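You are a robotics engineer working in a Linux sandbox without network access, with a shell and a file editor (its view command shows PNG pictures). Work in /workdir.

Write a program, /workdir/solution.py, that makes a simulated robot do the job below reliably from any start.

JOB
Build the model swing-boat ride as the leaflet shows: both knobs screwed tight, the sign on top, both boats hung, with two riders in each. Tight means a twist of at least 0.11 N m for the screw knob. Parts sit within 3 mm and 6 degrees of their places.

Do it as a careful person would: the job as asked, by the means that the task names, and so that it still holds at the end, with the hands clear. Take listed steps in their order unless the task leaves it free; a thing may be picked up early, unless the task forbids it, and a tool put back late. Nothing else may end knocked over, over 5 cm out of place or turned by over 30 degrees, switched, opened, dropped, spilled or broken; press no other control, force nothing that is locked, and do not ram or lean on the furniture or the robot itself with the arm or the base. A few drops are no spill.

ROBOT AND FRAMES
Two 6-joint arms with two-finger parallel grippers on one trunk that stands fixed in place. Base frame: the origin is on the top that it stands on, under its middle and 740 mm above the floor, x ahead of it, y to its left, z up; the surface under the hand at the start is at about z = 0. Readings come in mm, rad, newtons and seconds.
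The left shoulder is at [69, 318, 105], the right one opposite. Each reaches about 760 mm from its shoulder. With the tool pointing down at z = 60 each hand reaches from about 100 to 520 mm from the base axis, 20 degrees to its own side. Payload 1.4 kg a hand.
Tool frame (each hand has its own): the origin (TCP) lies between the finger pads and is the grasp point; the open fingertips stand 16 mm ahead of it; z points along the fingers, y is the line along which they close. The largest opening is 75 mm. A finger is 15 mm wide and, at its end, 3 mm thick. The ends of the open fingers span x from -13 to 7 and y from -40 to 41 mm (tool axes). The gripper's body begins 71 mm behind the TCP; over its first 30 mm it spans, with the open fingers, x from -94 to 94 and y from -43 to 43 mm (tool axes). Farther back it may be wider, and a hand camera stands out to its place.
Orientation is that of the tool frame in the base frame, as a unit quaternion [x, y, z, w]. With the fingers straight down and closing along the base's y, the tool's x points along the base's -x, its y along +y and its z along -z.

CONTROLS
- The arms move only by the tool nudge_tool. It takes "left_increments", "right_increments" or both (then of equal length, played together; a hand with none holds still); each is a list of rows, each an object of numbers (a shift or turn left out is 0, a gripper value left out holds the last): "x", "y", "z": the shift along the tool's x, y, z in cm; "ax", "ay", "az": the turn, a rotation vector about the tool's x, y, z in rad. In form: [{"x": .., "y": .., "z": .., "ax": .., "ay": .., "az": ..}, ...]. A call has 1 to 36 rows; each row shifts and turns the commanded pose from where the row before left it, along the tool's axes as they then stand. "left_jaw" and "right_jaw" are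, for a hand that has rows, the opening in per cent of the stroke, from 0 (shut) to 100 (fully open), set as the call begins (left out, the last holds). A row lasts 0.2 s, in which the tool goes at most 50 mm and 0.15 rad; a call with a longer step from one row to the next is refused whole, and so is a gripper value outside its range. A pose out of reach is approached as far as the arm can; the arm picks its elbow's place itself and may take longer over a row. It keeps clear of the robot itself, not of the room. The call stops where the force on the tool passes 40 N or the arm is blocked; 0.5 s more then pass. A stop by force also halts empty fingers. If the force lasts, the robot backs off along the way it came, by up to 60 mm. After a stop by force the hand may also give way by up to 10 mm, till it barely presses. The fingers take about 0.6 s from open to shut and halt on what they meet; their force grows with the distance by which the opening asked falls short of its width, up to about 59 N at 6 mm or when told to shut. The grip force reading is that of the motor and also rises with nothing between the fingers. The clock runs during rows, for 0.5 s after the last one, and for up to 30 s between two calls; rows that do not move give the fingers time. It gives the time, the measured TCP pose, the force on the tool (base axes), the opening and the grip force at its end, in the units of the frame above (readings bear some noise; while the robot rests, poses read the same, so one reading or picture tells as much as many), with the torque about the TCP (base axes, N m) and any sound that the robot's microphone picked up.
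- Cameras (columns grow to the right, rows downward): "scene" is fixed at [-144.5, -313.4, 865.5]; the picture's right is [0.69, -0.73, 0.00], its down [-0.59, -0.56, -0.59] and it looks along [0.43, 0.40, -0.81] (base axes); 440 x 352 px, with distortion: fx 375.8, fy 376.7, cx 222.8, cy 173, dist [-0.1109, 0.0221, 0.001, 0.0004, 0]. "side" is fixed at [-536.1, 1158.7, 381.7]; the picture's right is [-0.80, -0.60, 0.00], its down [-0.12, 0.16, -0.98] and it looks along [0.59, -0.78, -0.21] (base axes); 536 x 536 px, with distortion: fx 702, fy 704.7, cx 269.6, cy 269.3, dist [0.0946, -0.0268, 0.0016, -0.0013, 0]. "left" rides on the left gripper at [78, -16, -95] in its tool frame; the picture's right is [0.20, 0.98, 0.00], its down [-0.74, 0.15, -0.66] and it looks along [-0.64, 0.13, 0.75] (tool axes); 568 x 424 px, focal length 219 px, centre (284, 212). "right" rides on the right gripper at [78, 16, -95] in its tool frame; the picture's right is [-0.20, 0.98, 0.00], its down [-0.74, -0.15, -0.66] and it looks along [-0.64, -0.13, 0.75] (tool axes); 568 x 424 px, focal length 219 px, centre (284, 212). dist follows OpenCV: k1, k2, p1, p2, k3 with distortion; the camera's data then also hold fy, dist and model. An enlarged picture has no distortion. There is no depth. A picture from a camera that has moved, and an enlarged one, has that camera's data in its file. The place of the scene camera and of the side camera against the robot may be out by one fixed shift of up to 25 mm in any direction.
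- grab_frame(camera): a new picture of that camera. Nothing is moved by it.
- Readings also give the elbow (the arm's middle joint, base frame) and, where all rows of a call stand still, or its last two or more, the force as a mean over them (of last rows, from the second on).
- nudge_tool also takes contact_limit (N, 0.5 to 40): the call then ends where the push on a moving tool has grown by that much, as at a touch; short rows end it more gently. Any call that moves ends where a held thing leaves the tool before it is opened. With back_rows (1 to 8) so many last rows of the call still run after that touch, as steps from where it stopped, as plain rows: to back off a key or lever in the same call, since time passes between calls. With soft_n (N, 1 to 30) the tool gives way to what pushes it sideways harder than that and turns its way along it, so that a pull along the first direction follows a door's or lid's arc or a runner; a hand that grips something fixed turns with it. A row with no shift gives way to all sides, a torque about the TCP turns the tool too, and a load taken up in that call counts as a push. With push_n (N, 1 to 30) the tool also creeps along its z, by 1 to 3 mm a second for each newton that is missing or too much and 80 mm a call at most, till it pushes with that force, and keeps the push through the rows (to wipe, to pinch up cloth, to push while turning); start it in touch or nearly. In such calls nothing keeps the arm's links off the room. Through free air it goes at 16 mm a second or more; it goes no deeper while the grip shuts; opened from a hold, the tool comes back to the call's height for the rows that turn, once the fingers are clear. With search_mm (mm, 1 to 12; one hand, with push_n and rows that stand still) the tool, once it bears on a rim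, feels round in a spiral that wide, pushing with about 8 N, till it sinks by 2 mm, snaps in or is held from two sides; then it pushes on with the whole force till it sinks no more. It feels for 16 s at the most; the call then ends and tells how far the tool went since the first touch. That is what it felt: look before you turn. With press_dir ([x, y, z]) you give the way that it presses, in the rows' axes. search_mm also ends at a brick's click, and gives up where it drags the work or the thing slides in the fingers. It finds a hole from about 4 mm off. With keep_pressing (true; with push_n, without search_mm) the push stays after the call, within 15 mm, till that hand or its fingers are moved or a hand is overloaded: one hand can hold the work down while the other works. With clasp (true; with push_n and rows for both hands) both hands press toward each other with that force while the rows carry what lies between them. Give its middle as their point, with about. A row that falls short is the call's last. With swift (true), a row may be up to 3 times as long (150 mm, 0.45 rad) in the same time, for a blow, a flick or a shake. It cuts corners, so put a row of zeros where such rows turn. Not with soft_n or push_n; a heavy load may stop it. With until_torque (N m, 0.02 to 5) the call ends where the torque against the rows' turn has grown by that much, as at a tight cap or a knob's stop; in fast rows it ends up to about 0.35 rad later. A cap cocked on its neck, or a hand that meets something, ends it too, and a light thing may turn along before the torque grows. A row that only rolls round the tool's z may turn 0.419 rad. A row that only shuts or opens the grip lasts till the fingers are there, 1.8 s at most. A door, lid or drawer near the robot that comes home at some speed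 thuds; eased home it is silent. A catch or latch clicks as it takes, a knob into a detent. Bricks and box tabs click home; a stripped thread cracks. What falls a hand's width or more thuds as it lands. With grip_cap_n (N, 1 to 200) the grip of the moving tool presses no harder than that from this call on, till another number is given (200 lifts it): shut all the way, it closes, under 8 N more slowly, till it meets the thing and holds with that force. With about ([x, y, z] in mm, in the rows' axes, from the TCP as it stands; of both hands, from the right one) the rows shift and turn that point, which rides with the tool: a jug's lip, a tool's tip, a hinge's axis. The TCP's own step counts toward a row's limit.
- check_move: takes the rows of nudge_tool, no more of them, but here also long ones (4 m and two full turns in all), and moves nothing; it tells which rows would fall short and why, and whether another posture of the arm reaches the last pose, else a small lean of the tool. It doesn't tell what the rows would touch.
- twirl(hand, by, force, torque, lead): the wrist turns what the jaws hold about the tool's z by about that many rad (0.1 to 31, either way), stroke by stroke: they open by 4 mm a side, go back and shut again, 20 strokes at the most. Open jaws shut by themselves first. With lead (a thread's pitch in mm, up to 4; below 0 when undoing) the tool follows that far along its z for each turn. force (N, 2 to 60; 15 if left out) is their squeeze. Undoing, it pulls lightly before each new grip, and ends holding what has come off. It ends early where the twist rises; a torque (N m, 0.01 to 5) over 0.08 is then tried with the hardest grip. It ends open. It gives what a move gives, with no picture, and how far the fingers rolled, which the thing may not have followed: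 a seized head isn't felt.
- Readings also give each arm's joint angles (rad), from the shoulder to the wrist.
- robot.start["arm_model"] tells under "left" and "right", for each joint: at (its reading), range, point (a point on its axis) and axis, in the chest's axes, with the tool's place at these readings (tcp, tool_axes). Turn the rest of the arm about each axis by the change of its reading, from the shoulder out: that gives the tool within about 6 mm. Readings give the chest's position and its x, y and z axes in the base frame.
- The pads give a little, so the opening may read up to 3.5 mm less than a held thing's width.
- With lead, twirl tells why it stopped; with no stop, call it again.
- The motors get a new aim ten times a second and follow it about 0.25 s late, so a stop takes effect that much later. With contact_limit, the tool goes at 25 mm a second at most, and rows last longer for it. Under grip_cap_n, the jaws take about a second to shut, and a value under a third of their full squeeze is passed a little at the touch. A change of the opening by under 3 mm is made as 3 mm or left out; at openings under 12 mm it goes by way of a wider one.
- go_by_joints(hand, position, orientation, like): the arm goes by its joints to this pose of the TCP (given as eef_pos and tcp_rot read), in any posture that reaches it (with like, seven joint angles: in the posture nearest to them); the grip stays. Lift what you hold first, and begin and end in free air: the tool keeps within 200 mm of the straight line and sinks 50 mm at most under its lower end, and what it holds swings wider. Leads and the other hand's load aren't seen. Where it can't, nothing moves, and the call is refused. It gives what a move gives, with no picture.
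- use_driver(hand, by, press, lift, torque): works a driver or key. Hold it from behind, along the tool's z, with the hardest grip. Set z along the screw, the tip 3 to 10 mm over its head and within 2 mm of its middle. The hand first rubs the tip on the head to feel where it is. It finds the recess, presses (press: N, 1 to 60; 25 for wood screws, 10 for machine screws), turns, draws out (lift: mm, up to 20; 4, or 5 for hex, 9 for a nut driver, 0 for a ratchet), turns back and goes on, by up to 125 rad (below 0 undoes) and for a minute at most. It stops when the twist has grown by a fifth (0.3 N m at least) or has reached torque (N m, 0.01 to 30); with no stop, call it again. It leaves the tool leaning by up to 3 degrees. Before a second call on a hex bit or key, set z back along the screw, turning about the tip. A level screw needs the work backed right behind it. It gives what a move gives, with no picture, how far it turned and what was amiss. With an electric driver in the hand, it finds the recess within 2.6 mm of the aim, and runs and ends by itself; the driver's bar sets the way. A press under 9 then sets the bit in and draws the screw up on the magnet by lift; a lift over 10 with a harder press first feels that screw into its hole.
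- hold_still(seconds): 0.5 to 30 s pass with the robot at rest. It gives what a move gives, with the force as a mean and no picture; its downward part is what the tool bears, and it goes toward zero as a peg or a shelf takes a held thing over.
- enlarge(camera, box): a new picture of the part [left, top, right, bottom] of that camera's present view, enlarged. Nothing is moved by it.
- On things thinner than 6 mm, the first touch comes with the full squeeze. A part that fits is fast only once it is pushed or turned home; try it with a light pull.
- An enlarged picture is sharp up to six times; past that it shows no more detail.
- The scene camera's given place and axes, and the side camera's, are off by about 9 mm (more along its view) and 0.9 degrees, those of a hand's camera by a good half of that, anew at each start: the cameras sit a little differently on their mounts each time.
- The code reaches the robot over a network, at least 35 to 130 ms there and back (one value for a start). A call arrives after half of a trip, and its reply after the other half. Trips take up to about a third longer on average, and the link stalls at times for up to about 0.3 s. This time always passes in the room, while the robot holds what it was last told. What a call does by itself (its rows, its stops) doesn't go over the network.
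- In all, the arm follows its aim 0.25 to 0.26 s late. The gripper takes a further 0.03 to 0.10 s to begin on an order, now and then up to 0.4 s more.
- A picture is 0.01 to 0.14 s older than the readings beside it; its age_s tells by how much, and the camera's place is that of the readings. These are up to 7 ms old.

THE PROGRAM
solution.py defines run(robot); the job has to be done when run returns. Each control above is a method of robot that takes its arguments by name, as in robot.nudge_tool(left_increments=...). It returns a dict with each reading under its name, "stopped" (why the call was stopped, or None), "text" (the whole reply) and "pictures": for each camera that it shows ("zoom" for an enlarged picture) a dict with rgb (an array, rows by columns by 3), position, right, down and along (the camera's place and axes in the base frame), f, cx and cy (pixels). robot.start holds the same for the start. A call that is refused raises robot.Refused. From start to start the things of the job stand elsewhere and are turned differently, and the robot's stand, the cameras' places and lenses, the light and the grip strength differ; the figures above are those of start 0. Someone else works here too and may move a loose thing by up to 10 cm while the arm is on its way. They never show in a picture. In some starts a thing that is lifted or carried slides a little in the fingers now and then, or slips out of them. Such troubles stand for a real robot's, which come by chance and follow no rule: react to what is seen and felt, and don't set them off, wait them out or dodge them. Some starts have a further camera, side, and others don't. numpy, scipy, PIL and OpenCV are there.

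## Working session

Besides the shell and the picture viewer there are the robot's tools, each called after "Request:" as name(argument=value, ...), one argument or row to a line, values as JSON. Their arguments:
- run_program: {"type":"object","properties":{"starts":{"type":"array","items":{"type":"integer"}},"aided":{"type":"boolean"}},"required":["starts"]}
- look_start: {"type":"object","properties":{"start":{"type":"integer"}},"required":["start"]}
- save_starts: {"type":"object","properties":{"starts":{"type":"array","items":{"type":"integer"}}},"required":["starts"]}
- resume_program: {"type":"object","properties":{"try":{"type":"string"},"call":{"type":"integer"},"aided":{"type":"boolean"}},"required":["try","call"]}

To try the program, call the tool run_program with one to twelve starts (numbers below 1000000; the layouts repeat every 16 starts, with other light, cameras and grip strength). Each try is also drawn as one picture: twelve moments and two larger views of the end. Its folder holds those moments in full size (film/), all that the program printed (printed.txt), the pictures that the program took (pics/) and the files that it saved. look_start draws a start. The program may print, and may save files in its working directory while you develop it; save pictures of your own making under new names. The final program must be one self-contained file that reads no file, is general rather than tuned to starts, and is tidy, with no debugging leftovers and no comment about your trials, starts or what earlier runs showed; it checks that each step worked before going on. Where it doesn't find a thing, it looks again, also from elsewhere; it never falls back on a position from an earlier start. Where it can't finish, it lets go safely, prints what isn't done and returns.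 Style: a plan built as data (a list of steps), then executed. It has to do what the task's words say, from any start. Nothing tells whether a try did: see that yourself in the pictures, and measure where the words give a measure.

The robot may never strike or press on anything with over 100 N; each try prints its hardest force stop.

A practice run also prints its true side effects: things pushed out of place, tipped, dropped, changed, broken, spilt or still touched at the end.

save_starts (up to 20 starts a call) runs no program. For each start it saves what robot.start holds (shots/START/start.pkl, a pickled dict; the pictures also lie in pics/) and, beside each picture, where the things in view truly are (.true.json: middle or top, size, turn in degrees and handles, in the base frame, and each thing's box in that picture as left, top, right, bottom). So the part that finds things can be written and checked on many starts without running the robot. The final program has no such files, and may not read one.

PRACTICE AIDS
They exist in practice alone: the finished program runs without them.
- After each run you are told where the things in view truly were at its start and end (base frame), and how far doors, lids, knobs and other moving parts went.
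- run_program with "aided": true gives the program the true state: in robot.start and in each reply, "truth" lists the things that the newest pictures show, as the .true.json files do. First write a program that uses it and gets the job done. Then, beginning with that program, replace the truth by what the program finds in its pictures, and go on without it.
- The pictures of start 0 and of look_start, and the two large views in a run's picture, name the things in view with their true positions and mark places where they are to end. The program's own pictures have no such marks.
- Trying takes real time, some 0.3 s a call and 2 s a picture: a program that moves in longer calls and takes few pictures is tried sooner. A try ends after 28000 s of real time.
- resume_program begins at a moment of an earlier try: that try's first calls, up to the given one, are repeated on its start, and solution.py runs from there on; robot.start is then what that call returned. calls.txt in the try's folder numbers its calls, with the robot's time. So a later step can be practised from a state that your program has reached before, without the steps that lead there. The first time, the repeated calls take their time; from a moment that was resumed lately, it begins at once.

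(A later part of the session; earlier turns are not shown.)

```bash
cd /workdir/dev; ls; wc -l p*.py; cat build.sh; cat x18.py; cat devrun.py; cat ed.py
```

```text
b1.py
build.sh
bundle.py
c1.py
c10.py
c2.py
c3.py
c4.py
c5.py
c6.py
c7.py
c8.py
c9.py
d1.py
d2.py
d3.py
devlib.py
devrun.py
dry.py
e1.py
e2.py
e3.py
e4.py
e5.py
ed.py
f1.py
f2.py
g.py
g1.py
h1.py
h2.py
k1.py
k2.py
k3.py
kin.py
ld.py
lp.py
m1.py
map.py
meas.py
meas2.py
mont.py
off.py
p0_head.py
p1_geom.py
p2_vision.py
p3_kin.py
p4_parts.py
p5_track.py
p6_arm.py
p7_plan.py
p8_act.py
p8a_find.py
p8b_scout.py
p9_steps.py
p9a_build.py
p9b_run.py
shapes_dev.py
t1.py
t2.py
t3.py
x1.py
x10.py
x11.py
x12.py
x13.py
x14.py
x15.py
x16.py
x17.py
x18.py
x19.py
x2.py
x20.py
x21.py
x22.py
x3.py
x4.py
x5.py
x6.py
x7.py
x8.py
x9.py
xj.py
xlib.py
    11 p0_head.py
   164 p1_geom.py
   139 p2_vision.py
    83 p3_kin.py
    69 p4_parts.py
   144 p5_track.py
   140 p6_arm.py
   151 p7_plan.py
   106 p8_act.py
   178 p8a_find.py
   144 p8b_scout.py
   212 p9_steps.py
   246 p9a_build.py
   183 p9b_run.py
  1970 total
#!/bin/bash
cd /workdir/dev; cat p0_* p1_* p2_* p3_* p4_* p5_* p6_* p7_* p8_* p8a_* p8b_* p9_* p9a_* p9b_* devlib.py devrun.py "$@" > ../solution.py; python3 -m py_compile ../solution.py
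def run(robot):
    S=Spy(robot);S.log=[('start',None,robot.start)];B=Dev(S)
    try: B.survey()
    except Setback: pickle.dump(S.log,open('log.pkl','wb'));raise
    S.log=None;B.m=None;checkpoint(B,'0');go(B)

def true_rel(B,thing):
    """truth of the nearest thing of this kind in the true base's frame"""
    name=next(k for k,v in NAMES.items() if v[0]==thing.kind);tr=B.robot.truth or []
    bs=[t for t in tr if t['name']=='ride base']
    if not bs: return ''
    Bt=shift(*bs[0]['centre'][:2])@spin(Z,bs[0]['yaw'])
    if abs(wrap(np.radians(heading(Bt)-heading(B.base.pose))))>1.6: Bt=Bt@spin(Z,180)
    want=apply(inverse(B.base.pose)@thing.pose,thing.shape.middle)
    c=[(apply(inverse(Bt),t['centre']),t) for t in tr if t['name']==name]
    if not c: return ''
    p,t=min(c,key=lambda x:np.linalg.norm(x[0]-want));return f"true-est {(p-want).round(1)} tilt {t.get('tilt')}"
class Dev(Builder):
    SNAP=True
    def study(s,pictures,extra=()):
        m=super().study(pictures,extra);s.m=m;h=s.left.held or s.right.held
        s.last=pictures;s.last_scene=[s.world.scene(p.camera.pose) for p in pictures]
        if s.SNAP and len(pictures)>=1: snap(s,None,'l')
        note('   ',s.robot.n,' '.join(f'{b.kind[:3]}{"*"*(b is h)}{v*100:.0f}' for b,v in m.items() if b.kind!='finger'),true_rel(s,h) if h and h is not s.base else '')
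        s.last=s.last_scene=None
        return m
    def trace(s,*a):
        k=[t for t in s.robot.truth or [] if t['name']=='screw knob' and t['centre'][2]>150];b=[t['yaw'] for t in s.robot.truth or [] if t['name']=='ride base']
        k=sorted(k,key=lambda t:np.linalg.norm(t['centre']-s.left.pose[:3,3]))
        note('      tr',np.round(a,2),(k[0]['yaw']-b[0],b[0]) if k and b and len(a)>2 else '')
    def offset(s,thing,place,point=(0,0,0)):
        o=super().offset(thing,place,point);note('      off',s.robot.n,o.round(1));return o
    def grasp(s,arm,thing,grip):
        note('  grasp',s.robot.n,arm.name,thing.kind,thing.pose[:3,3].round(),grip.azimuth,grip.tilt,grip.width);super().grasp(arm,thing,grip);note('  width',arm.width)
    def accept(s,thing,place,way):
        try: super().accept(thing,place,way)
        finally: note('  accept',s.robot.n,round(s.m.get(thing,0),2),true_rel(s,thing))
    def centre(s,st):
        try: super().centre(st)
        finally: note('  centre',s.robot.n,true_rel(s,s.fitted[st.name]))
    def execute(s,plan):
        for k,st in enumerate(plan):
            note('STEP',st.name,s.robot.n,round(time.time()-T0));left=super().execute([st])
            if left: return plan[k:]
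            s.done=getattr(s,'done',0)+1;s.m=None;checkpoint(s,str(s.done))
        return []
    def recover(s,keep): print('   recover at',s.robot.n);note('  RECOVER',s.robot.n);super().recover(keep)
T0=time.time()
def go(B,upto=99):
    left=B.execute(PLAN[getattr(B,'done',0):upto])
    for a in B.arms: B.park(a)
    B.robot.hold_still(seconds=3);B.robot.grab_frame(camera='scene')
    print('LEFT' if left else 'DONE',left and left[0].name,B.robot.n,'calls',round(time.time()-T0),'s')
def sub(f,a,b,n=1):
    s=open(f).read();assert s.count(a)>=1,(f,a);open(f,'w').write(s.replace(a,b) if n==0 else s.replace(a,b,n))
def cut(f,a,b,new):
    s=open(f).read();i=s.index(a);j=s.index(b,i+1) if b else len(s);open(f,'w').write(s[:i]+new+s[j:])
```

```bash
cd /workdir/dev; cat p0_head.py p1_geom.py p4_parts.py
```

```text
"""Builds the model swing-boat ride in the order of its leaflet."""
import collections
import contextlib
import itertools

import cv2
import numpy as np
from scipy.spatial import ConvexHull
from scipy.spatial.transform import Rotation


# ---------------------------------------------------------------- geometry

X, Y, Z = np.eye(3)


def unit(v):
    return v / np.maximum(np.linalg.norm(v, axis=-1, keepdims=True), 1e-12)


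def turn(vector):
    """Rotation matrix of a rotation vector (rad)."""
    return cv2.Rodrigues(np.asarray(vector, float))[0]


def turn_of(matrix):
    """Rotation vector (rad) of a rotation matrix."""
    return Rotation.from_matrix(matrix[:3, :3]).as_rotvec()


def pose(position=(0, 0, 0), rotation=None):
    T = np.eye(4)
    T[:3, 3] = position
    if rotation is not None:
        T[:3, :3] = rotation
    return T


def shift(x=0.0, y=0.0, z=0.0):
    return pose((x, y, z))


def spin(axis, degrees):
    return pose(rotation=turn(axis * np.radians(degrees)))


def inverse(T):
    return pose(-T[:3, :3].T @ T[:3, 3], T[:3, :3].T)


def apply(T, points):
    return np.asarray(points, float) @ T[:3, :3].T + T[:3, 3]


def small(step):
    """Pose of six numbers: a shift (mm) and a rotation vector (rad)."""
    return pose(step[:3], turn(step[3:]))


def gap(A, B):
    """Shift and rotation vector, in the common frame's axes, that take pose A to pose B."""
    return np.r_[B[:3, 3] - A[:3, 3], turn_of(B[:3, :3] @ A[:3, :3].T)]


def between(A, B, part):
    step = gap(A, B) * part
    return pose(A[:3, 3] + step[:3], turn(step[3:]) @ A[:3, :3])


def heading(T):
    return np.degrees(np.arctan2(T[1, 0], T[0, 0]))


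def lean(T):
    return np.degrees(np.arccos(np.clip(T[2, 2], -1, 1)))


class Solid:
    """A convex piece of one colour."""

    def __init__(self, points, colour):
        points = np.asarray(points, float)
        hull = ConvexHull(points)
        _, first, face = np.unique(hull.equations.round(5) + 0.0, axis=0, return_index=True, return_inverse=True)
        self.planes, self.colour = hull.equations[first], colour
        self.corners, self.triangles = points[hull.vertices], points[hull.simplices]
        self.normals = hull.equations[:, :3]
        self.middle = (self.corners.min(0) + self.corners.max(0)) / 2
        self.radius = np.linalg.norm(self.corners - self.middle, axis=1).max()
        face = face.ravel()
        self.edges = [(points[a], points[b], self.planes[face[i], :3], self.planes[face[j], :3])
                      for i, corners in enumerate(hull.simplices)
                      for k, j in enumerate(hull.neighbors[i]) if i < j and face[i] != face[j]
                      for a, b in [np.delete(corners, k)]]

    def depth(self, points):
        """How far outside (above 0) or inside (below 0) the points lie."""
        return (points @ self.planes[:, :3].T + self.planes[:, 3]).max(1)

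    def hit(self, origin, rays):
        """Distance along each unit ray to the piece, inf where it misses."""
        found = np.full(len(rays), np.inf)
        to_middle = self.middle - origin
        near = np.flatnonzero(to_middle @ to_middle - np.maximum(rays @ to_middle, 0) ** 2 < self.radius ** 2)
        if len(near):
            slope = rays[near] @ self.planes[:, :3].T
            reach = -(self.planes[:, :3] @ origin + self.planes[:, 3]) / np.where(abs(slope) < 1e-9, 1e-9, slope)
            enter = np.where(slope < -1e-9, reach, 0).max(1)
            leave = np.where(slope < -1e-9, np.inf, reach).min(1)
            found[near] = np.where(enter < leave, enter, np.inf)
        return found


def box(x, y, z, colour):
    return Solid([(a, b, c) for a in x for b in y for c in z], colour)


def slab(outline, axis, half, colour):
    """An outline (across, up), thickened along the x (0) or y (1) axis."""
    return Solid([(s, a, up) if axis == 0 else (a, s, up) for a, up in outline for s in (-half, half)], colour)


def circle(radius, count=24):
    angle = (np.arange(count) + 0.5) * 2 * np.pi / count
    return radius * (1 + (np.pi / count) ** 2 / 3) * np.c_[np.cos(angle), np.sin(angle)]


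def lathe(profile, colour, axis=2, count=24):
    """A turned piece from (radius, height) pairs, round the z (2) or x (0) axis."""
    return Solid([(a, b, h) if axis == 2 else (h, a, b) for r, h in profile for a, b in circle(r, count)], colour)


def oblong(half_x, half_y):
    return np.array([(-half_x, -half_y), (half_x, -half_y), (half_x, half_y), (-half_x, half_y)], float)


class Shape:
    """A thing's solids and the rims of its holes, with points spread along all their edges."""

    def __init__(self, solids, rims=(), spacing=1.5):
        self.solids = solids
        rows = []
        for index, solid in enumerate(solids):
            rows += [(a, b, m, n, index, False) for a, b, m, n in solid.edges]
        for index, outline, height in rims:
            loop = np.c_[outline, np.full(len(outline), height)]
            rows += [(a, b, Z, unit(np.cross(Z, b - a)), index, True) for a, b in zip(loop, np.roll(loop, -1, 0))]
        counts = [max(1, round(np.linalg.norm(row[1] - row[0]) / spacing)) for row in rows]
        start, end, first, second, owner, rim = (np.repeat(np.array(column), counts, axis=0) for column in zip(*rows))
        points = start + (end - start) * np.concatenate([(np.arange(n) + 0.5) / n for n in counts])[:, None]
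        free = np.all([solid.depth(points) > -0.2 for solid in solids], axis=0)
        self.points, self.tangents = points[free], unit(end - start)[free]
        self.first, self.second, self.owner, self.rim = first[free], second[free], owner[free], rim[free]
        self.corners = np.vstack([solid.corners for solid in solids])
        self.low, self.high = self.corners.min(0), self.corners.max(0)
        self.middle = (self.low + self.high) / 2
        self.radius = np.linalg.norm(self.corners - self.middle, axis=1).max()
        self.planes = np.vstack([solid.planes for solid in solids])
        self.firsts = np.cumsum([0] + [len(solid.planes) for solid in solids[:-1]])
        probes = np.vstack([self.corners, self.points])
        self.probes = probes[np.unique(probes // 2.5, axis=0, return_index=True)[1]]

    def distance(self, points, cap):
        """How far the nearest of the points is from the shape, up to the cap; below 0 inside."""
        near = points[np.all((points > self.low - cap) & (points < self.high + cap), axis=1)]
        if not len(near):
            return cap
        return min(cap, np.maximum.reduceat(near @ self.planes[:, :3].T + self.planes[:, 3], self.firsts, axis=1).min())


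def apart(first, A, second, B, cap):
    """Distance between two shapes at the poses A and B, up to the cap."""
    T = inverse(A) @ B
    cap = first.distance(apply(T, second.probes), cap)
    return second.distance(apply(inverse(T), first.probes), cap) if cap > 0 else cap


# ---------------------------------------------------------------- the kit and the gripper (mm)

BASE_TOP, BOARD_TOP = 22.0, 20.0
SLOT_X, TENON_DEPTH = 100.0, 14.0
SHOULDER, STUD_TOP, PITCH, BEAM_HALF = 135.0, 156.0, 1.0, 6.0
TAB_DEPTH, HANGER_X, PIVOT = 11.0, 50.0, 107.0
DECK, SEAT_Y, SEAT_DEPTH = 21.8, 29.0, 12.0
BEAM_AXIS = BASE_TOP + SHOULDER + BEAM_HALF
SIDES = (-1, 1)


def mirrored(half_outline):
    return [(side * a, up) for side in SIDES for a, up in half_outline]


def kit_shapes():
    frame = [slab(mirrored([(56.3, 0), (52, 11.8)]), 0, 5.8, "red"),
             slab(mirrored([(14.3, 112), (11.8, SHOULDER)]), 0, 5.8, "red"),
             box((-5.8, 5.8), (-30, 30), (-TENON_DEPTH, 0), "tenon"),
             box((-3.7, 3.7), (-26, 26), (56.3, 64), "yellow"),
             lathe([(3, SHOULDER), (3, STUD_TOP - 1), (2, STUD_TOP)], "brass", count=12)]
    frame += [slab([(s * 52, 11.8), (s * 40.5, 11.8), (s * 2.8, 112), (s * 14.3, 112)], 0, 5.8, "red") for s in SIDES]
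    beam = [box((-20, 20), (-9, 9), (-BEAM_HALF, BEAM_HALF), "yellow")]
    beam += [box((s * 88.2, s * 112), (-11, 11), (-BEAM_HALF, BEAM_HALF), "yellow") for s in SIDES]
    beam += [lathe([(5, s * 20), (5, s * 88.2)], "yellow", 0) for s in SIDES]
    beam += [lathe([(7.8, s * x - 0.9), (7.8, s * x + 0.9)], "green", 0) for s in SIDES for x in (41.2, 59.2)]
    boat = [slab(mirrored([(28.2, 0), (43.9, 9), (49.1, DECK)]), 0, 14.8, "orange")]
    boat += [slab([(s * 43, DECK), (s * 49.1, DECK), (s * 51.8, 28.5)], 0, 14.8, "orange") for s in SIDES]
    boat += [slab(piece, 0, 3.8, "white") for piece in (
        [(-3, DECK), (3, DECK), (3, 48.7), (-3, 51.2)], [(3, 48.7), (-3, 51.2), (12, 71), (18.2, 69)],
        [(12, 71), (18.2, 69), (18.2, 103.5), (12, 103.5)],
        [(18.2, 103.5), (12, 103.5), (0, 117.2), (0, 135.4), (12.1, 131.4)],
        [(-17.9, 103.5), (-11, 103.5), (0, 117.2), (0, 135.4), (-12.1, 131.4)])]
    knob = [lathe([(12.9, 6.7), (13.1, 11.4), (13.1, 20.3), (10.1, 24.8)], "blue"),
            lathe([(10.1, 24.8), (5.5, 27.4), (1, 28.4)], "yellow"), lathe([(9, 0), (9, 6.7)], "brass")]
    rider = [lathe([(8.8, 0), (8.8, 19.4), (3.6, 23.5)], "blue"), lathe([(4, 23.5), (7, 28), (7, 33)], "skin"),
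             lathe([(7.5, 33), (7.5, 36), (4, 38.5), (1, 39)], "dark")]
    sign = [slab(mirrored([(34, 0), (34, 26), (17.9, 32.9)]) + [(0, 36)], 1, 3, "white"),
            box((-12, 12), (-3, 3), (-TAB_DEPTH, 0), "tenon")]
    return {
        "board": Shape([box((-120, 120), (-140, 140), (0, BOARD_TOP), "wood")]),
        "base": Shape([box((-125, 125), (-65, 65), (0, BASE_TOP), "lawn")],
                      [(0, oblong(6.35, 30.5) + [s * SLOT_X, 0], BASE_TOP) for s in SIDES]),
        "frame": Shape(frame),
        "beam": Shape(beam, [(0, oblong(12.6, 3.6), BEAM_HALF)]
                      + [(k + 1, circle(3.7, 16) + [s * SLOT_X, 0], BEAM_HALF) for k, s in enumerate(SIDES)]),
        "boat": Shape(boat, [(0, circle(9.5) + [0, s * SEAT_Y], DECK) for s in SIDES]),
        "knob": Shape(knob), "rider": Shape(rider), "sign": Shape(sign),
    }


def finger_shape(side):
    """One finger, its pad at y = 0. A cut gives z, then x, inner y and outer y at its two edges."""
    cuts = [(15.8, -3.9, 0, 2, 6.1, 0, 2.7), (12, -8.4, 0, 4.4, 6.4, -0.2, 3.5), (-10.6, -28.2, 0.7, 6.1, 6.4, 0.6, 7.4),
            (-23.7, -42, 1.6, 10.1, 6.7, 1.4, 12.4), (-46.6, -77.4, 5, 14, 6.8, 2.7, 21.9), (-62, -94, 5, 20, 7, 3, 27)]
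    rings = [[(x, side * y, cut[0]) for x, *ys in (cut[1:4], cut[4:]) for y in ys] for cut in cuts]
    return Shape([Solid(a + b, "finger" if a[0][2] > -40 else "steel") for a, b in zip(rings, rings[1:])], spacing=2)


def palm_shape():
    motor = Solid([(x - 44.5, y, z) for x, y in circle(33, 12) for z in (-87, -200)], "steel")
    return Shape([box((-94, 8), (-45, 45), (-90, -60), "steel"), motor,
                  box((-20, 65), (-25, 25), (-134, -112), "steel")], spacing=8)


def camera_shape():
    return Shape([box((-20, 20), (-20, 20), (-34, -1), "steel")], spacing=8)
```

```bash
cd /workdir/dev; cat p2_vision.py p3_kin.py p5_track.py
```

```text
# ---------------------------------------------------------------- seeing

# Colour: hue range (degrees), saturation range and brightness range.
COLOURS = {
    "green": ((95, 175), (0.2, 2), (0.08, 2)),
    "lawn": ((46, 175), (0.19, 2), (0.08, 2)),
    "red": ((-20, 11), (0.36, 2), (0.15, 2)),
    "yellow": ((38, 68), (0.33, 2), (0.35, 2)),
    "orange": ((10, 31), (0.61, 2), (0.33, 2)),
    "blue": ((-155, -110), (0.3, 2), (0.12, 2)),
    "wood": ((16, 40), (0.29, 0.66), (0.15, 2)),
    "white": ((-999, 999), (-1, 0.26), (0.47, 2)),
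    "dark": ((-999, 999), (-1, 2), (-1, 0.36)),
    "finger": ((-999, 999), (-1, 0.3), (-1, 0.55)),
}
SOFTNESS = (5.0, 0.12, 0.15)
GREY = np.array([1.05, 1.0, 0.945])


def likeness(rgb, colour):
    """How well (0 to 1) pixels, as floats from 0 to 1, match a named colour."""
    hsv = cv2.cvtColor(rgb, cv2.COLOR_RGB2HSV)
    hsv[..., 0] = (hsv[..., 0] + 180) % 360 - 180
    if colour in ("orange", "wood"):
        hsv[..., 1] *= 1 + 0.035 * np.clip(27 - hsv[..., 0], 0, 9)
    match = 1.0
    for k, (low, high) in enumerate(COLOURS[colour]):
        match = match * np.clip(0.5 + np.minimum(hsv[..., k] - low, high - hsv[..., k]) / SOFTNESS[k], 0, 1)
    return match


def camera_pose(data):
    return pose(data["position"], Rotation.from_matrix(np.c_[data["right"], data["down"], data["along"]]).as_matrix())


class Picture:
    """An undistorted picture; points are given in the camera's frame (right, down, along)."""

    def __init__(self, data, camera):
        self.rgb, self.camera = (data["rgb"] * camera.gains / 255).astype(np.float32), camera
        self.f, self.centre = data["f"], np.array([data["cx"], data["cy"]]) - 0.5
        self.size = np.array(self.rgb.shape[1::-1])

    def project(self, points):
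        return points[..., :2] / np.maximum(points[..., 2:], 1e-3) * self.f + self.centre

    def rays(self, pixels):
        return unit(np.c_[(pixels - self.centre) / self.f, np.ones(len(pixels))])

    def holds(self, pixels, margin=0):
        return np.all((pixels >= margin) & (pixels <= self.size - 1 - margin), axis=-1)

    def sample(self, pixels):
        pixels = pixels.astype(np.float32)
        return cv2.remap(self.rgb, pixels[..., 0], pixels[..., 1], cv2.INTER_LINEAR, borderMode=cv2.BORDER_REPLICATE)


def cast(rays, scene):
    """Distance to, and colour of, what each ray from the camera meets first; scene lists (shape, pose)."""
    nearest, colour = np.full(len(rays), np.inf), np.full(len(rays), "", dtype="U8")
    for shape, T in scene:
        middle = apply(T, shape.middle)
        near = np.flatnonzero(middle @ middle - np.maximum(rays @ middle, 0) ** 2 < shape.radius ** 2)
        if len(near):
            origin, local = inverse(T)[:3, 3], rays[near] @ T[:3, :3]
            for solid in shape.solids:
                distance = solid.hit(origin, local)
                first = distance < nearest[near]
                nearest[near[first]], colour[near[first]] = distance[first], solid.colour
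    return nearest, colour


def outline(picture, shape, T, scene, most=220):
    """Edge points of a shape that should show in the picture: indices, and outward normals in it."""
    view = shape.points - inverse(T)[:3, 3]
    facing = np.sum(view * shape.first, 1), np.sum(view * shape.second, 1)
    index = np.flatnonzero(np.where(shape.rim, facing[0] < -0.15 * np.linalg.norm(view, axis=1),
                                    facing[0] * facing[1] < 0))
    points = apply(T, shape.points[index])
    pixels = picture.project(points)
    keep = (points[:, 2] > 15) & picture.holds(pixels, 4)
    keep &= np.array([solid.colour in COLOURS for solid in shape.solids])[shape.owner[index]]
    index, points, pixels = index[keep], points[keep], pixels[keep]
    if not len(index):
        return index, pixels
    ahead = picture.project(points + 0.1 * shape.tangents[index] @ T[:3, :3].T) - pixels
    normals = unit(ahead[:, ::-1] * [1, -1])
    outward = np.where(shape.rim[index, None], shape.second[index], shape.first[index] + shape.second[index])
    middles = apply(T, np.array([solid.middle for solid in shape.solids])[shape.owner[index]])
    inner = np.where(shape.rim[index, None], points - 0.1 * outward @ T[:3, :3].T, points + 0.01 * (middles - points))
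    normals *= np.where(np.sum((picture.project(inner) - pixels) * normals, 1) > 0, -1, 1)[:, None]
    cell = np.c_[pixels // 2.5, np.round(normals)].astype(int)
    pick = np.sort(np.unique(cell, axis=0, return_index=True)[1])
    pick = pick[np.linspace(0, len(pick) - 1, min(len(pick), 2 * most)).astype(int)]
    index, points, pixels, normals = index[pick], points[pick], pixels[pick], normals[pick]

    distance = np.linalg.norm(points, axis=1)
    own = np.array([solid.colour for solid in shape.solids])[shape.owner[index]]
    depth, colour = cast(picture.rays(np.vstack([pixels - 1.5 * normals, pixels + 2.5 * normals])), scene)
    (inside, outside), (near, far) = colour.reshape(2, -1), depth.reshape(2, -1)
    slack = np.where(shape.rim[index], 3 + 20 * distance / picture.f, 0)
    keep = (inside == own) & (cast(unit(points), scene)[0] > distance - 1.5)
    keep &= np.where(shape.rim[index], (outside == own) & (np.minimum(near, far) > distance - slack),
                     (outside != own) & (far > distance - 6))
    pick = np.flatnonzero(keep)
    pick = pick[np.linspace(0, len(pick) - 1, min(len(pick), most)).astype(int)]
    return index[pick], normals[pick]


def find_edges(picture, pixels, normals, colours, rims, reach):
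    """Searches along each normal for the thing's edge: offsets (px) and how clear each edge is (0 to 1)."""
    band = 3
    offsets = np.arange(-reach - band - 1, reach + band + 2)
    line = pixels[:, None] + offsets[None, :, None] * normals[:, None]
    across = (normals[:, ::-1] * [1, -1])[:, None]
    rgb = sum(picture.sample(line + side * across) for side in (-1, 0, 1)) / np.float32(3)
    level = np.zeros(rgb.shape[:2])
    for colour in set(colours):
        level[colours == colour] = likeness(rgb[colours == colour], colour)
    total, light = np.cumsum(level, 1), np.cumsum(rgb[..., 1] + 0.02, 1)
    at = np.arange(band + 1, len(offsets) - band - 1)
    within, beyond = (total[:, at - 1] - total[:, at - band - 1]) / band, (total[:, at + band] - total[:, at]) / band
    brightening = (light[:, at + band] - light[:, at]) / (light[:, at - 1] - light[:, at - band - 1])
    step = np.where(rims[:, None], np.clip(3 - 3 * brightening, 0, 1) * within, within - beyond)
    step = np.where((colours == "finger")[:, None], np.clip(3 - 3 / brightening, 0, 1) * within, step)
    step = np.where((colours == "white")[:, None], np.maximum(step, np.clip(5 - 5 * brightening, 0, 1) * within), step)
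    slope = np.zeros(rgb.shape[:2])
    slope[:, 1:-1] = np.linalg.norm(rgb[:, 2:] - rgb[:, :-2], axis=2)
    clear = np.maximum(step, 0) * np.clip(slope[:, at] / 0.15, 0, 1)
    clear *= picture.holds(line[:, at], 2)
    score = clear * (1 + slope[:, at]) * np.exp(-0.5 * (offsets[at] / (reach + 1)) ** 2)
    rows, best = np.arange(len(pixels)), score.argmax(1)
    around = at[best, None] + np.arange(-1, 2)
    peak = np.take_along_axis(around, slope[rows[:, None], around].argmax(1)[:, None], 1)[:, 0]
    before, top, after = (slope[rows, peak + k] for k in (-1, 0, 1))
    fine = np.clip(0.5 * (after - before) / np.maximum(2 * top - before - after, 1e-3), -0.7, 0.7)
    return offsets[peak] + fine, clear[rows, best]


# ---------------------------------------------------------------- the arms' kinematics

JOINTS = [0, 1, 3, 4, 5, 6]
DOWN = np.diag([-1.0, 1.0, -1.0, 1.0])


def tool_pose(position, azimuth, tilt):
    """Fingers closing level, leaning from straight down toward the azimuth by the tilt (degrees)."""
    return pose(position) @ spin(Z, azimuth) @ spin(Y, -tilt) @ DOWN


def wrap(angle):
    return (angle + np.pi) % (2 * np.pi) - np.pi


class Kinematics:
    """One arm as its motors read it: a turning base, three parallel hinges and a two-joint wrist."""

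    def __init__(self, model, chest):
        self.at = np.array(model["at"])[JOINTS]
        self.low, self.high = np.array(model["range"])[JOINTS].T
        self.points = np.array(model["point"])[JOINTS] + chest
        self.axes = unit(np.array(model["axis"])[JOINTS])
        self.tool = pose(np.add(model["tcp"], chest), Rotation.from_matrix(np.transpose(model["tool_axes"])).as_matrix())
        self.crosses = np.cross(self.axes[:, None], -np.eye(3))
        along = np.linalg.lstsq(np.c_[self.axes[4], -self.axes[5]], self.points[5] - self.points[4], rcond=None)[0]
        wrist = self.points[4] + along[0] * self.axes[4]
        self.wrist = apply(inverse(self.tool), wrist)
        self.roll_axis, self.bend_axis = self.axes[5] @ self.tool[:3, :3], self.axes[4] @ self.tool[:3, :3]
        out = np.cross(self.axes[1], Z)
        self.azimuth = np.arctan2(out[1], out[0])
        flat = lambda v: v @ out + 1j * v[..., 2]
        chain = flat(np.vstack([self.points[1:4], wrist]) - self.points[0])
        self.shoulder, self.links = chain[0], np.diff(chain)
        self.bend_way = np.sign(np.cross(self.axes[4], self.axes[5]) @ self.axes[1])
        self.roll_way = flat(self.axes[5])
        self.bend = np.arcsin(self.axes[5] @ self.axes[1])
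        self.bend_flat = flat(self.axes[4])

    def forward(self, q):
        """The tool's pose, and each joint's axis and point."""
        angle = (q - self.at)[:, None, None]
        turns = np.eye(3) + np.sin(angle) * self.crosses + (1 - np.cos(angle)) * self.crosses @ self.crosses
        R, t, axes, points = np.eye(3), np.zeros(3), np.zeros((6, 3)), np.zeros((6, 3))
        for j in range(6):
            axes[j], points[j] = R @ self.axes[j], R @ self.points[j] + t
            R = R @ turns[j]
            t = points[j] - R @ self.points[j]
        return pose(t, R) @ self.tool, axes, points

    def jacobian(self, q, point=None, on_tool=(0, 0, 0)):
        """Shift of a point riding on the tool, and the tool's turn, for each joint's turn."""
        T, axes, points = self.forward(q)
        return np.vstack([np.cross(axes, (apply(T, on_tool) if point is None else point) - points).T, axes.T])

    def solve(self, T):
        """Joint angles for a tool pose, elbow up; None where the arm is too short."""
        wrist = apply(T, self.wrist) - self.points[0]
        azimuth = np.arctan2(wrist[1], wrist[0])
        out = np.array([np.cos(azimuth), np.sin(azimuth), 0])
        side, roll_axis = np.cross(Z, out), T[:3, :3] @ self.roll_axis
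        pitch = (roll_axis @ out + 1j * roll_axis[2]) / self.roll_way
        pitch /= abs(pitch) + 1e-12
        span = wrist @ out + 1j * wrist[2] - pitch * self.links[2] - self.shoulder
        upper, fore = abs(self.links[:2])
        cosine = (abs(span) ** 2 + upper ** 2 - fore ** 2) / (2 * abs(span) * upper)
        if abs(cosine) > 1:
            return None
        elbow = upper * span / abs(span) * np.exp(1j * np.arccos(cosine))
        hinges = np.diff(np.r_[0, -np.angle([elbow / self.links[0], (span - elbow) / self.links[1], pitch])])
        bend_axis = (pitch * self.bend_flat).real * out + (pitch * self.bend_flat).imag * Z
        carried = T[:3, :3] @ self.bend_axis
        change = np.r_[(azimuth - self.azimuth) * self.axes[0, 2], hinges,
                       (np.arcsin(np.clip(roll_axis @ side, -1, 1)) - self.bend) * self.bend_way,
                       np.arctan2(np.cross(bend_axis, carried) @ roll_axis, bend_axis @ carried)]
        middle = (self.low + self.high) / 2
        return middle + wrap(self.at + change - middle)

    def room(self, q):
        """How far (rad) the joints are from their ends."""
        return -1.0 if q is None else float(np.minimum(q - self.low, self.high - q).min())


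# ---------------------------------------------------------------- what the robot believes

def adjoint(T):
    """Takes a small shift and turn in T's own axes to the same motion in the outer frame."""
    A = np.zeros((6, 6))
    A[:3, :3] = A[3:, 3:] = T[:3, :3]
    A[:3, 3:] = np.cross(T[:3, 3], T[:3, :3].T).T
    return A


def spread(x=0.0, y=0.0, z=0.0, about_x=0.0, about_y=0.0, about_z=0.0):
    """Standard deviations of a pose, given in mm and degrees."""
    return np.r_[x, y, z, np.radians([about_x, about_y, about_z])]


class Body:
    """Something that rides on a parent (or the table); its pose's error is six entries of the world's state."""

    def __init__(self, world, kind, shape, parent, local, doubt):
        self.world, self.kind, self.shape, self.parent, self.local = world, kind, shape, parent, local
        self.slots, self.found, self.sightings = world.grow(doubt), True, 0
        world.bodies.append(self)

    @property
    def pose(self):
        own = self.local @ small(self.world.state[self.slots])
        return own if self.parent is None else self.parent.pose @ own

    def motions(self):
        """How each entry of the state moves this body."""
        G = np.zeros((6, len(self.world.state))) if self.parent is None else self.parent.motions()
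        G[:, self.slots] += adjoint(self.pose)
        return G

    def loosen(self, doubt, frame=None):
        """Adds doubt, given in the axes of a frame (the body's own if left out)."""
        A = np.diag(doubt) if frame is None else adjoint(inverse(self.pose) @ frame) * doubt
        self.world.doubt[self.slots, self.slots] += A @ A.T

    def put(self, parent, T, doubt, frame=None):
        """From now on the body rides on this parent; it stands at T."""
        self.parent, self.local = parent, T if parent is None else inverse(parent.pose) @ T
        self.world.doubt[self.slots, :] = self.world.doubt[:, self.slots] = 0
        self.loosen(doubt, frame)

    def carrier(self):
        """The arm that this body moves with, if any."""
        return self.parent and self.parent.carrier()


class World:
    """Poses of all things and the errors of both arms, kept in one Kalman filter."""

    def __init__(self):
        self.state, self.doubt, self.bodies = np.zeros(0), np.zeros((0, 0)), []

    def grow(self, doubt):
        slots = slice(len(self.state), len(self.state) + len(doubt))
        self.state, self.doubt = np.r_[self.state, np.zeros(len(doubt))], np.pad(self.doubt, (0, len(doubt)))
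        self.doubt[slots, slots] = np.diag(np.square(doubt))
        return slots

    def save(self):
        return self.state.copy(), self.doubt.copy(), [(body.parent, body.local, body.found) for body in self.bodies]

    def restore(self, saved):
        self.state, self.doubt = saved[0].copy(), saved[1].copy()
        for body, standing in zip(self.bodies, saved[2]):
            body.parent, body.local, body.found = standing

    def scene(self, camera):
        view = inverse(camera)
        return [(body.shape, view @ body.pose) for body in self.bodies if body.shape and body.found]

    def levers(self, picture, body, points, normals):
        """Edge points in the picture, and how far each moves along its normal for a small motion of the body."""
        C, points = picture.camera.pose, apply(body.pose, points)
        seen = apply(inverse(C), points)
        push = np.c_[normals, -np.sum(normals * seen[:, :2], 1) / seen[:, 2]] * picture.f / seen[:, 2:] @ C[:3, :3].T
        return picture.project(seen), np.c_[push, np.cross(points, push)], picture.f / seen[:, 2]

    def anchor(self, picture, body, T, blur):
        """Moves the state so that the body shows in the picture as one at T now would, within the blur (mm)."""
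        corners = np.repeat(list(itertools.product(*zip(body.shape.low, body.shape.high))), 2, axis=0)
        normals, prior = np.tile(np.eye(2), (8, 1)), self.state.copy()
        wanted = picture.project(apply(inverse(picture.camera.pose) @ T, corners))
        for _ in range(3):
            pixels, levers, scale = self.levers(picture, body, corners, normals)
            H = levers @ (body.motions() - picture.camera.motions())
            gain = self.doubt @ H.T @ np.linalg.inv(H @ self.doubt @ H.T + np.diag((2 * blur * scale) ** 2))
            self.state = prior + gain @ (np.sum((wanted - pixels) * normals, 1) + H @ (self.state - prior))
        self.doubt = self.doubt - gain @ H @ self.doubt

    def fit(self, pictures, bodies):
        """Moves the state till the bodies' outlines lie on the pictures' edges; gives each body's match."""
        prior, doubt, match = self.state.copy(), self.doubt, {}
        reaches, outlines = {}, {}
        for stage in range(7):
            scenes = {picture: self.scene(picture.camera.pose) for picture in pictures}
            sightings, last = [], stage > 0
            for picture, body in itertools.product(pictures, bodies):
                key = picture, body
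                if reaches.get(key, np.inf) > 7:
                    outlines[key] = outline(picture, body.shape, inverse(picture.camera.pose) @ body.pose, scenes[picture])
                index, normals = outlines[key]
                if len(index) < 8:
                    reaches[key] = 8 if stage < 2 else 0
                    continue
                G = body.motions() - picture.camera.motions()
                pixels, levers, scale = self.levers(picture, body, body.shape.points[index], normals)
                wander = np.sqrt(np.percentile(np.sum(levers @ (G @ doubt @ G.T) * levers, 1), 80))
                reach = int(np.clip(max(3 * wander + 1, 0.4 * reaches.get(key, 0)), 3, 45))
                reaches[key], last = reach, last and reach <= max(4, 0.8 * scale.mean())
                if reach > 1.2 * body.shape.radius * scale.mean():
                    continue
                colours = np.array([solid.colour for solid in body.shape.solids])[body.shape.owner[index]]
                offsets, clear = find_edges(picture, pixels, normals, colours, body.shape.rim[index], reach)
                noise = np.hypot(max(0.4, reach / 7), 0.2 * scale)
                weight = clear * (clear > 0.25) * min(1, 30 / len(index)) / noise ** 2
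                sightings.append((picture, body, index, normals, pixels + offsets[:, None] * normals, weight, noise, clear))
            for _ in range(3):
                information, pull, match = np.zeros_like(doubt), np.zeros_like(prior), {}
                for picture, body, index, normals, edges, weight, noise, clear in sightings:
                    G = body.motions() - picture.camera.motions()
                    pixels, levers, scale = self.levers(picture, body, body.shape.points[index], normals)
                    miss = np.sum((edges - pixels) * normals, 1)
                    trust = weight / (1 + (miss / (2 * noise)) ** 2)
                    swelling = trust / (trust.sum() + 1 / (0.3 ** 2 + (0.2 * scale.mean()) ** 2))
                    weighted = (levers - swelling @ levers).T * trust
                    information += G.T @ (weighted @ levers) @ G
                    pull += G.T @ (weighted @ miss)
                    close = (clear > 0.25) & (abs(miss) < np.maximum(1.2, 0.7 * scale))
                    match[body] = np.add(match.get(body, (0, 0)), (close.sum(), len(close)))
                doubt = np.linalg.solve(np.eye(len(prior)) + self.doubt @ information, self.doubt)
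                self.state = prior + doubt @ (pull + information @ (self.state - prior))
            if last:
                break
        self.doubt = (doubt + doubt.T) / 2
        for body in self.bodies:
            body.local = body.local @ small(self.state[body.slots])
            self.state[body.slots] = 0
        return {body: good / count for body, (good, count) in match.items()}
```

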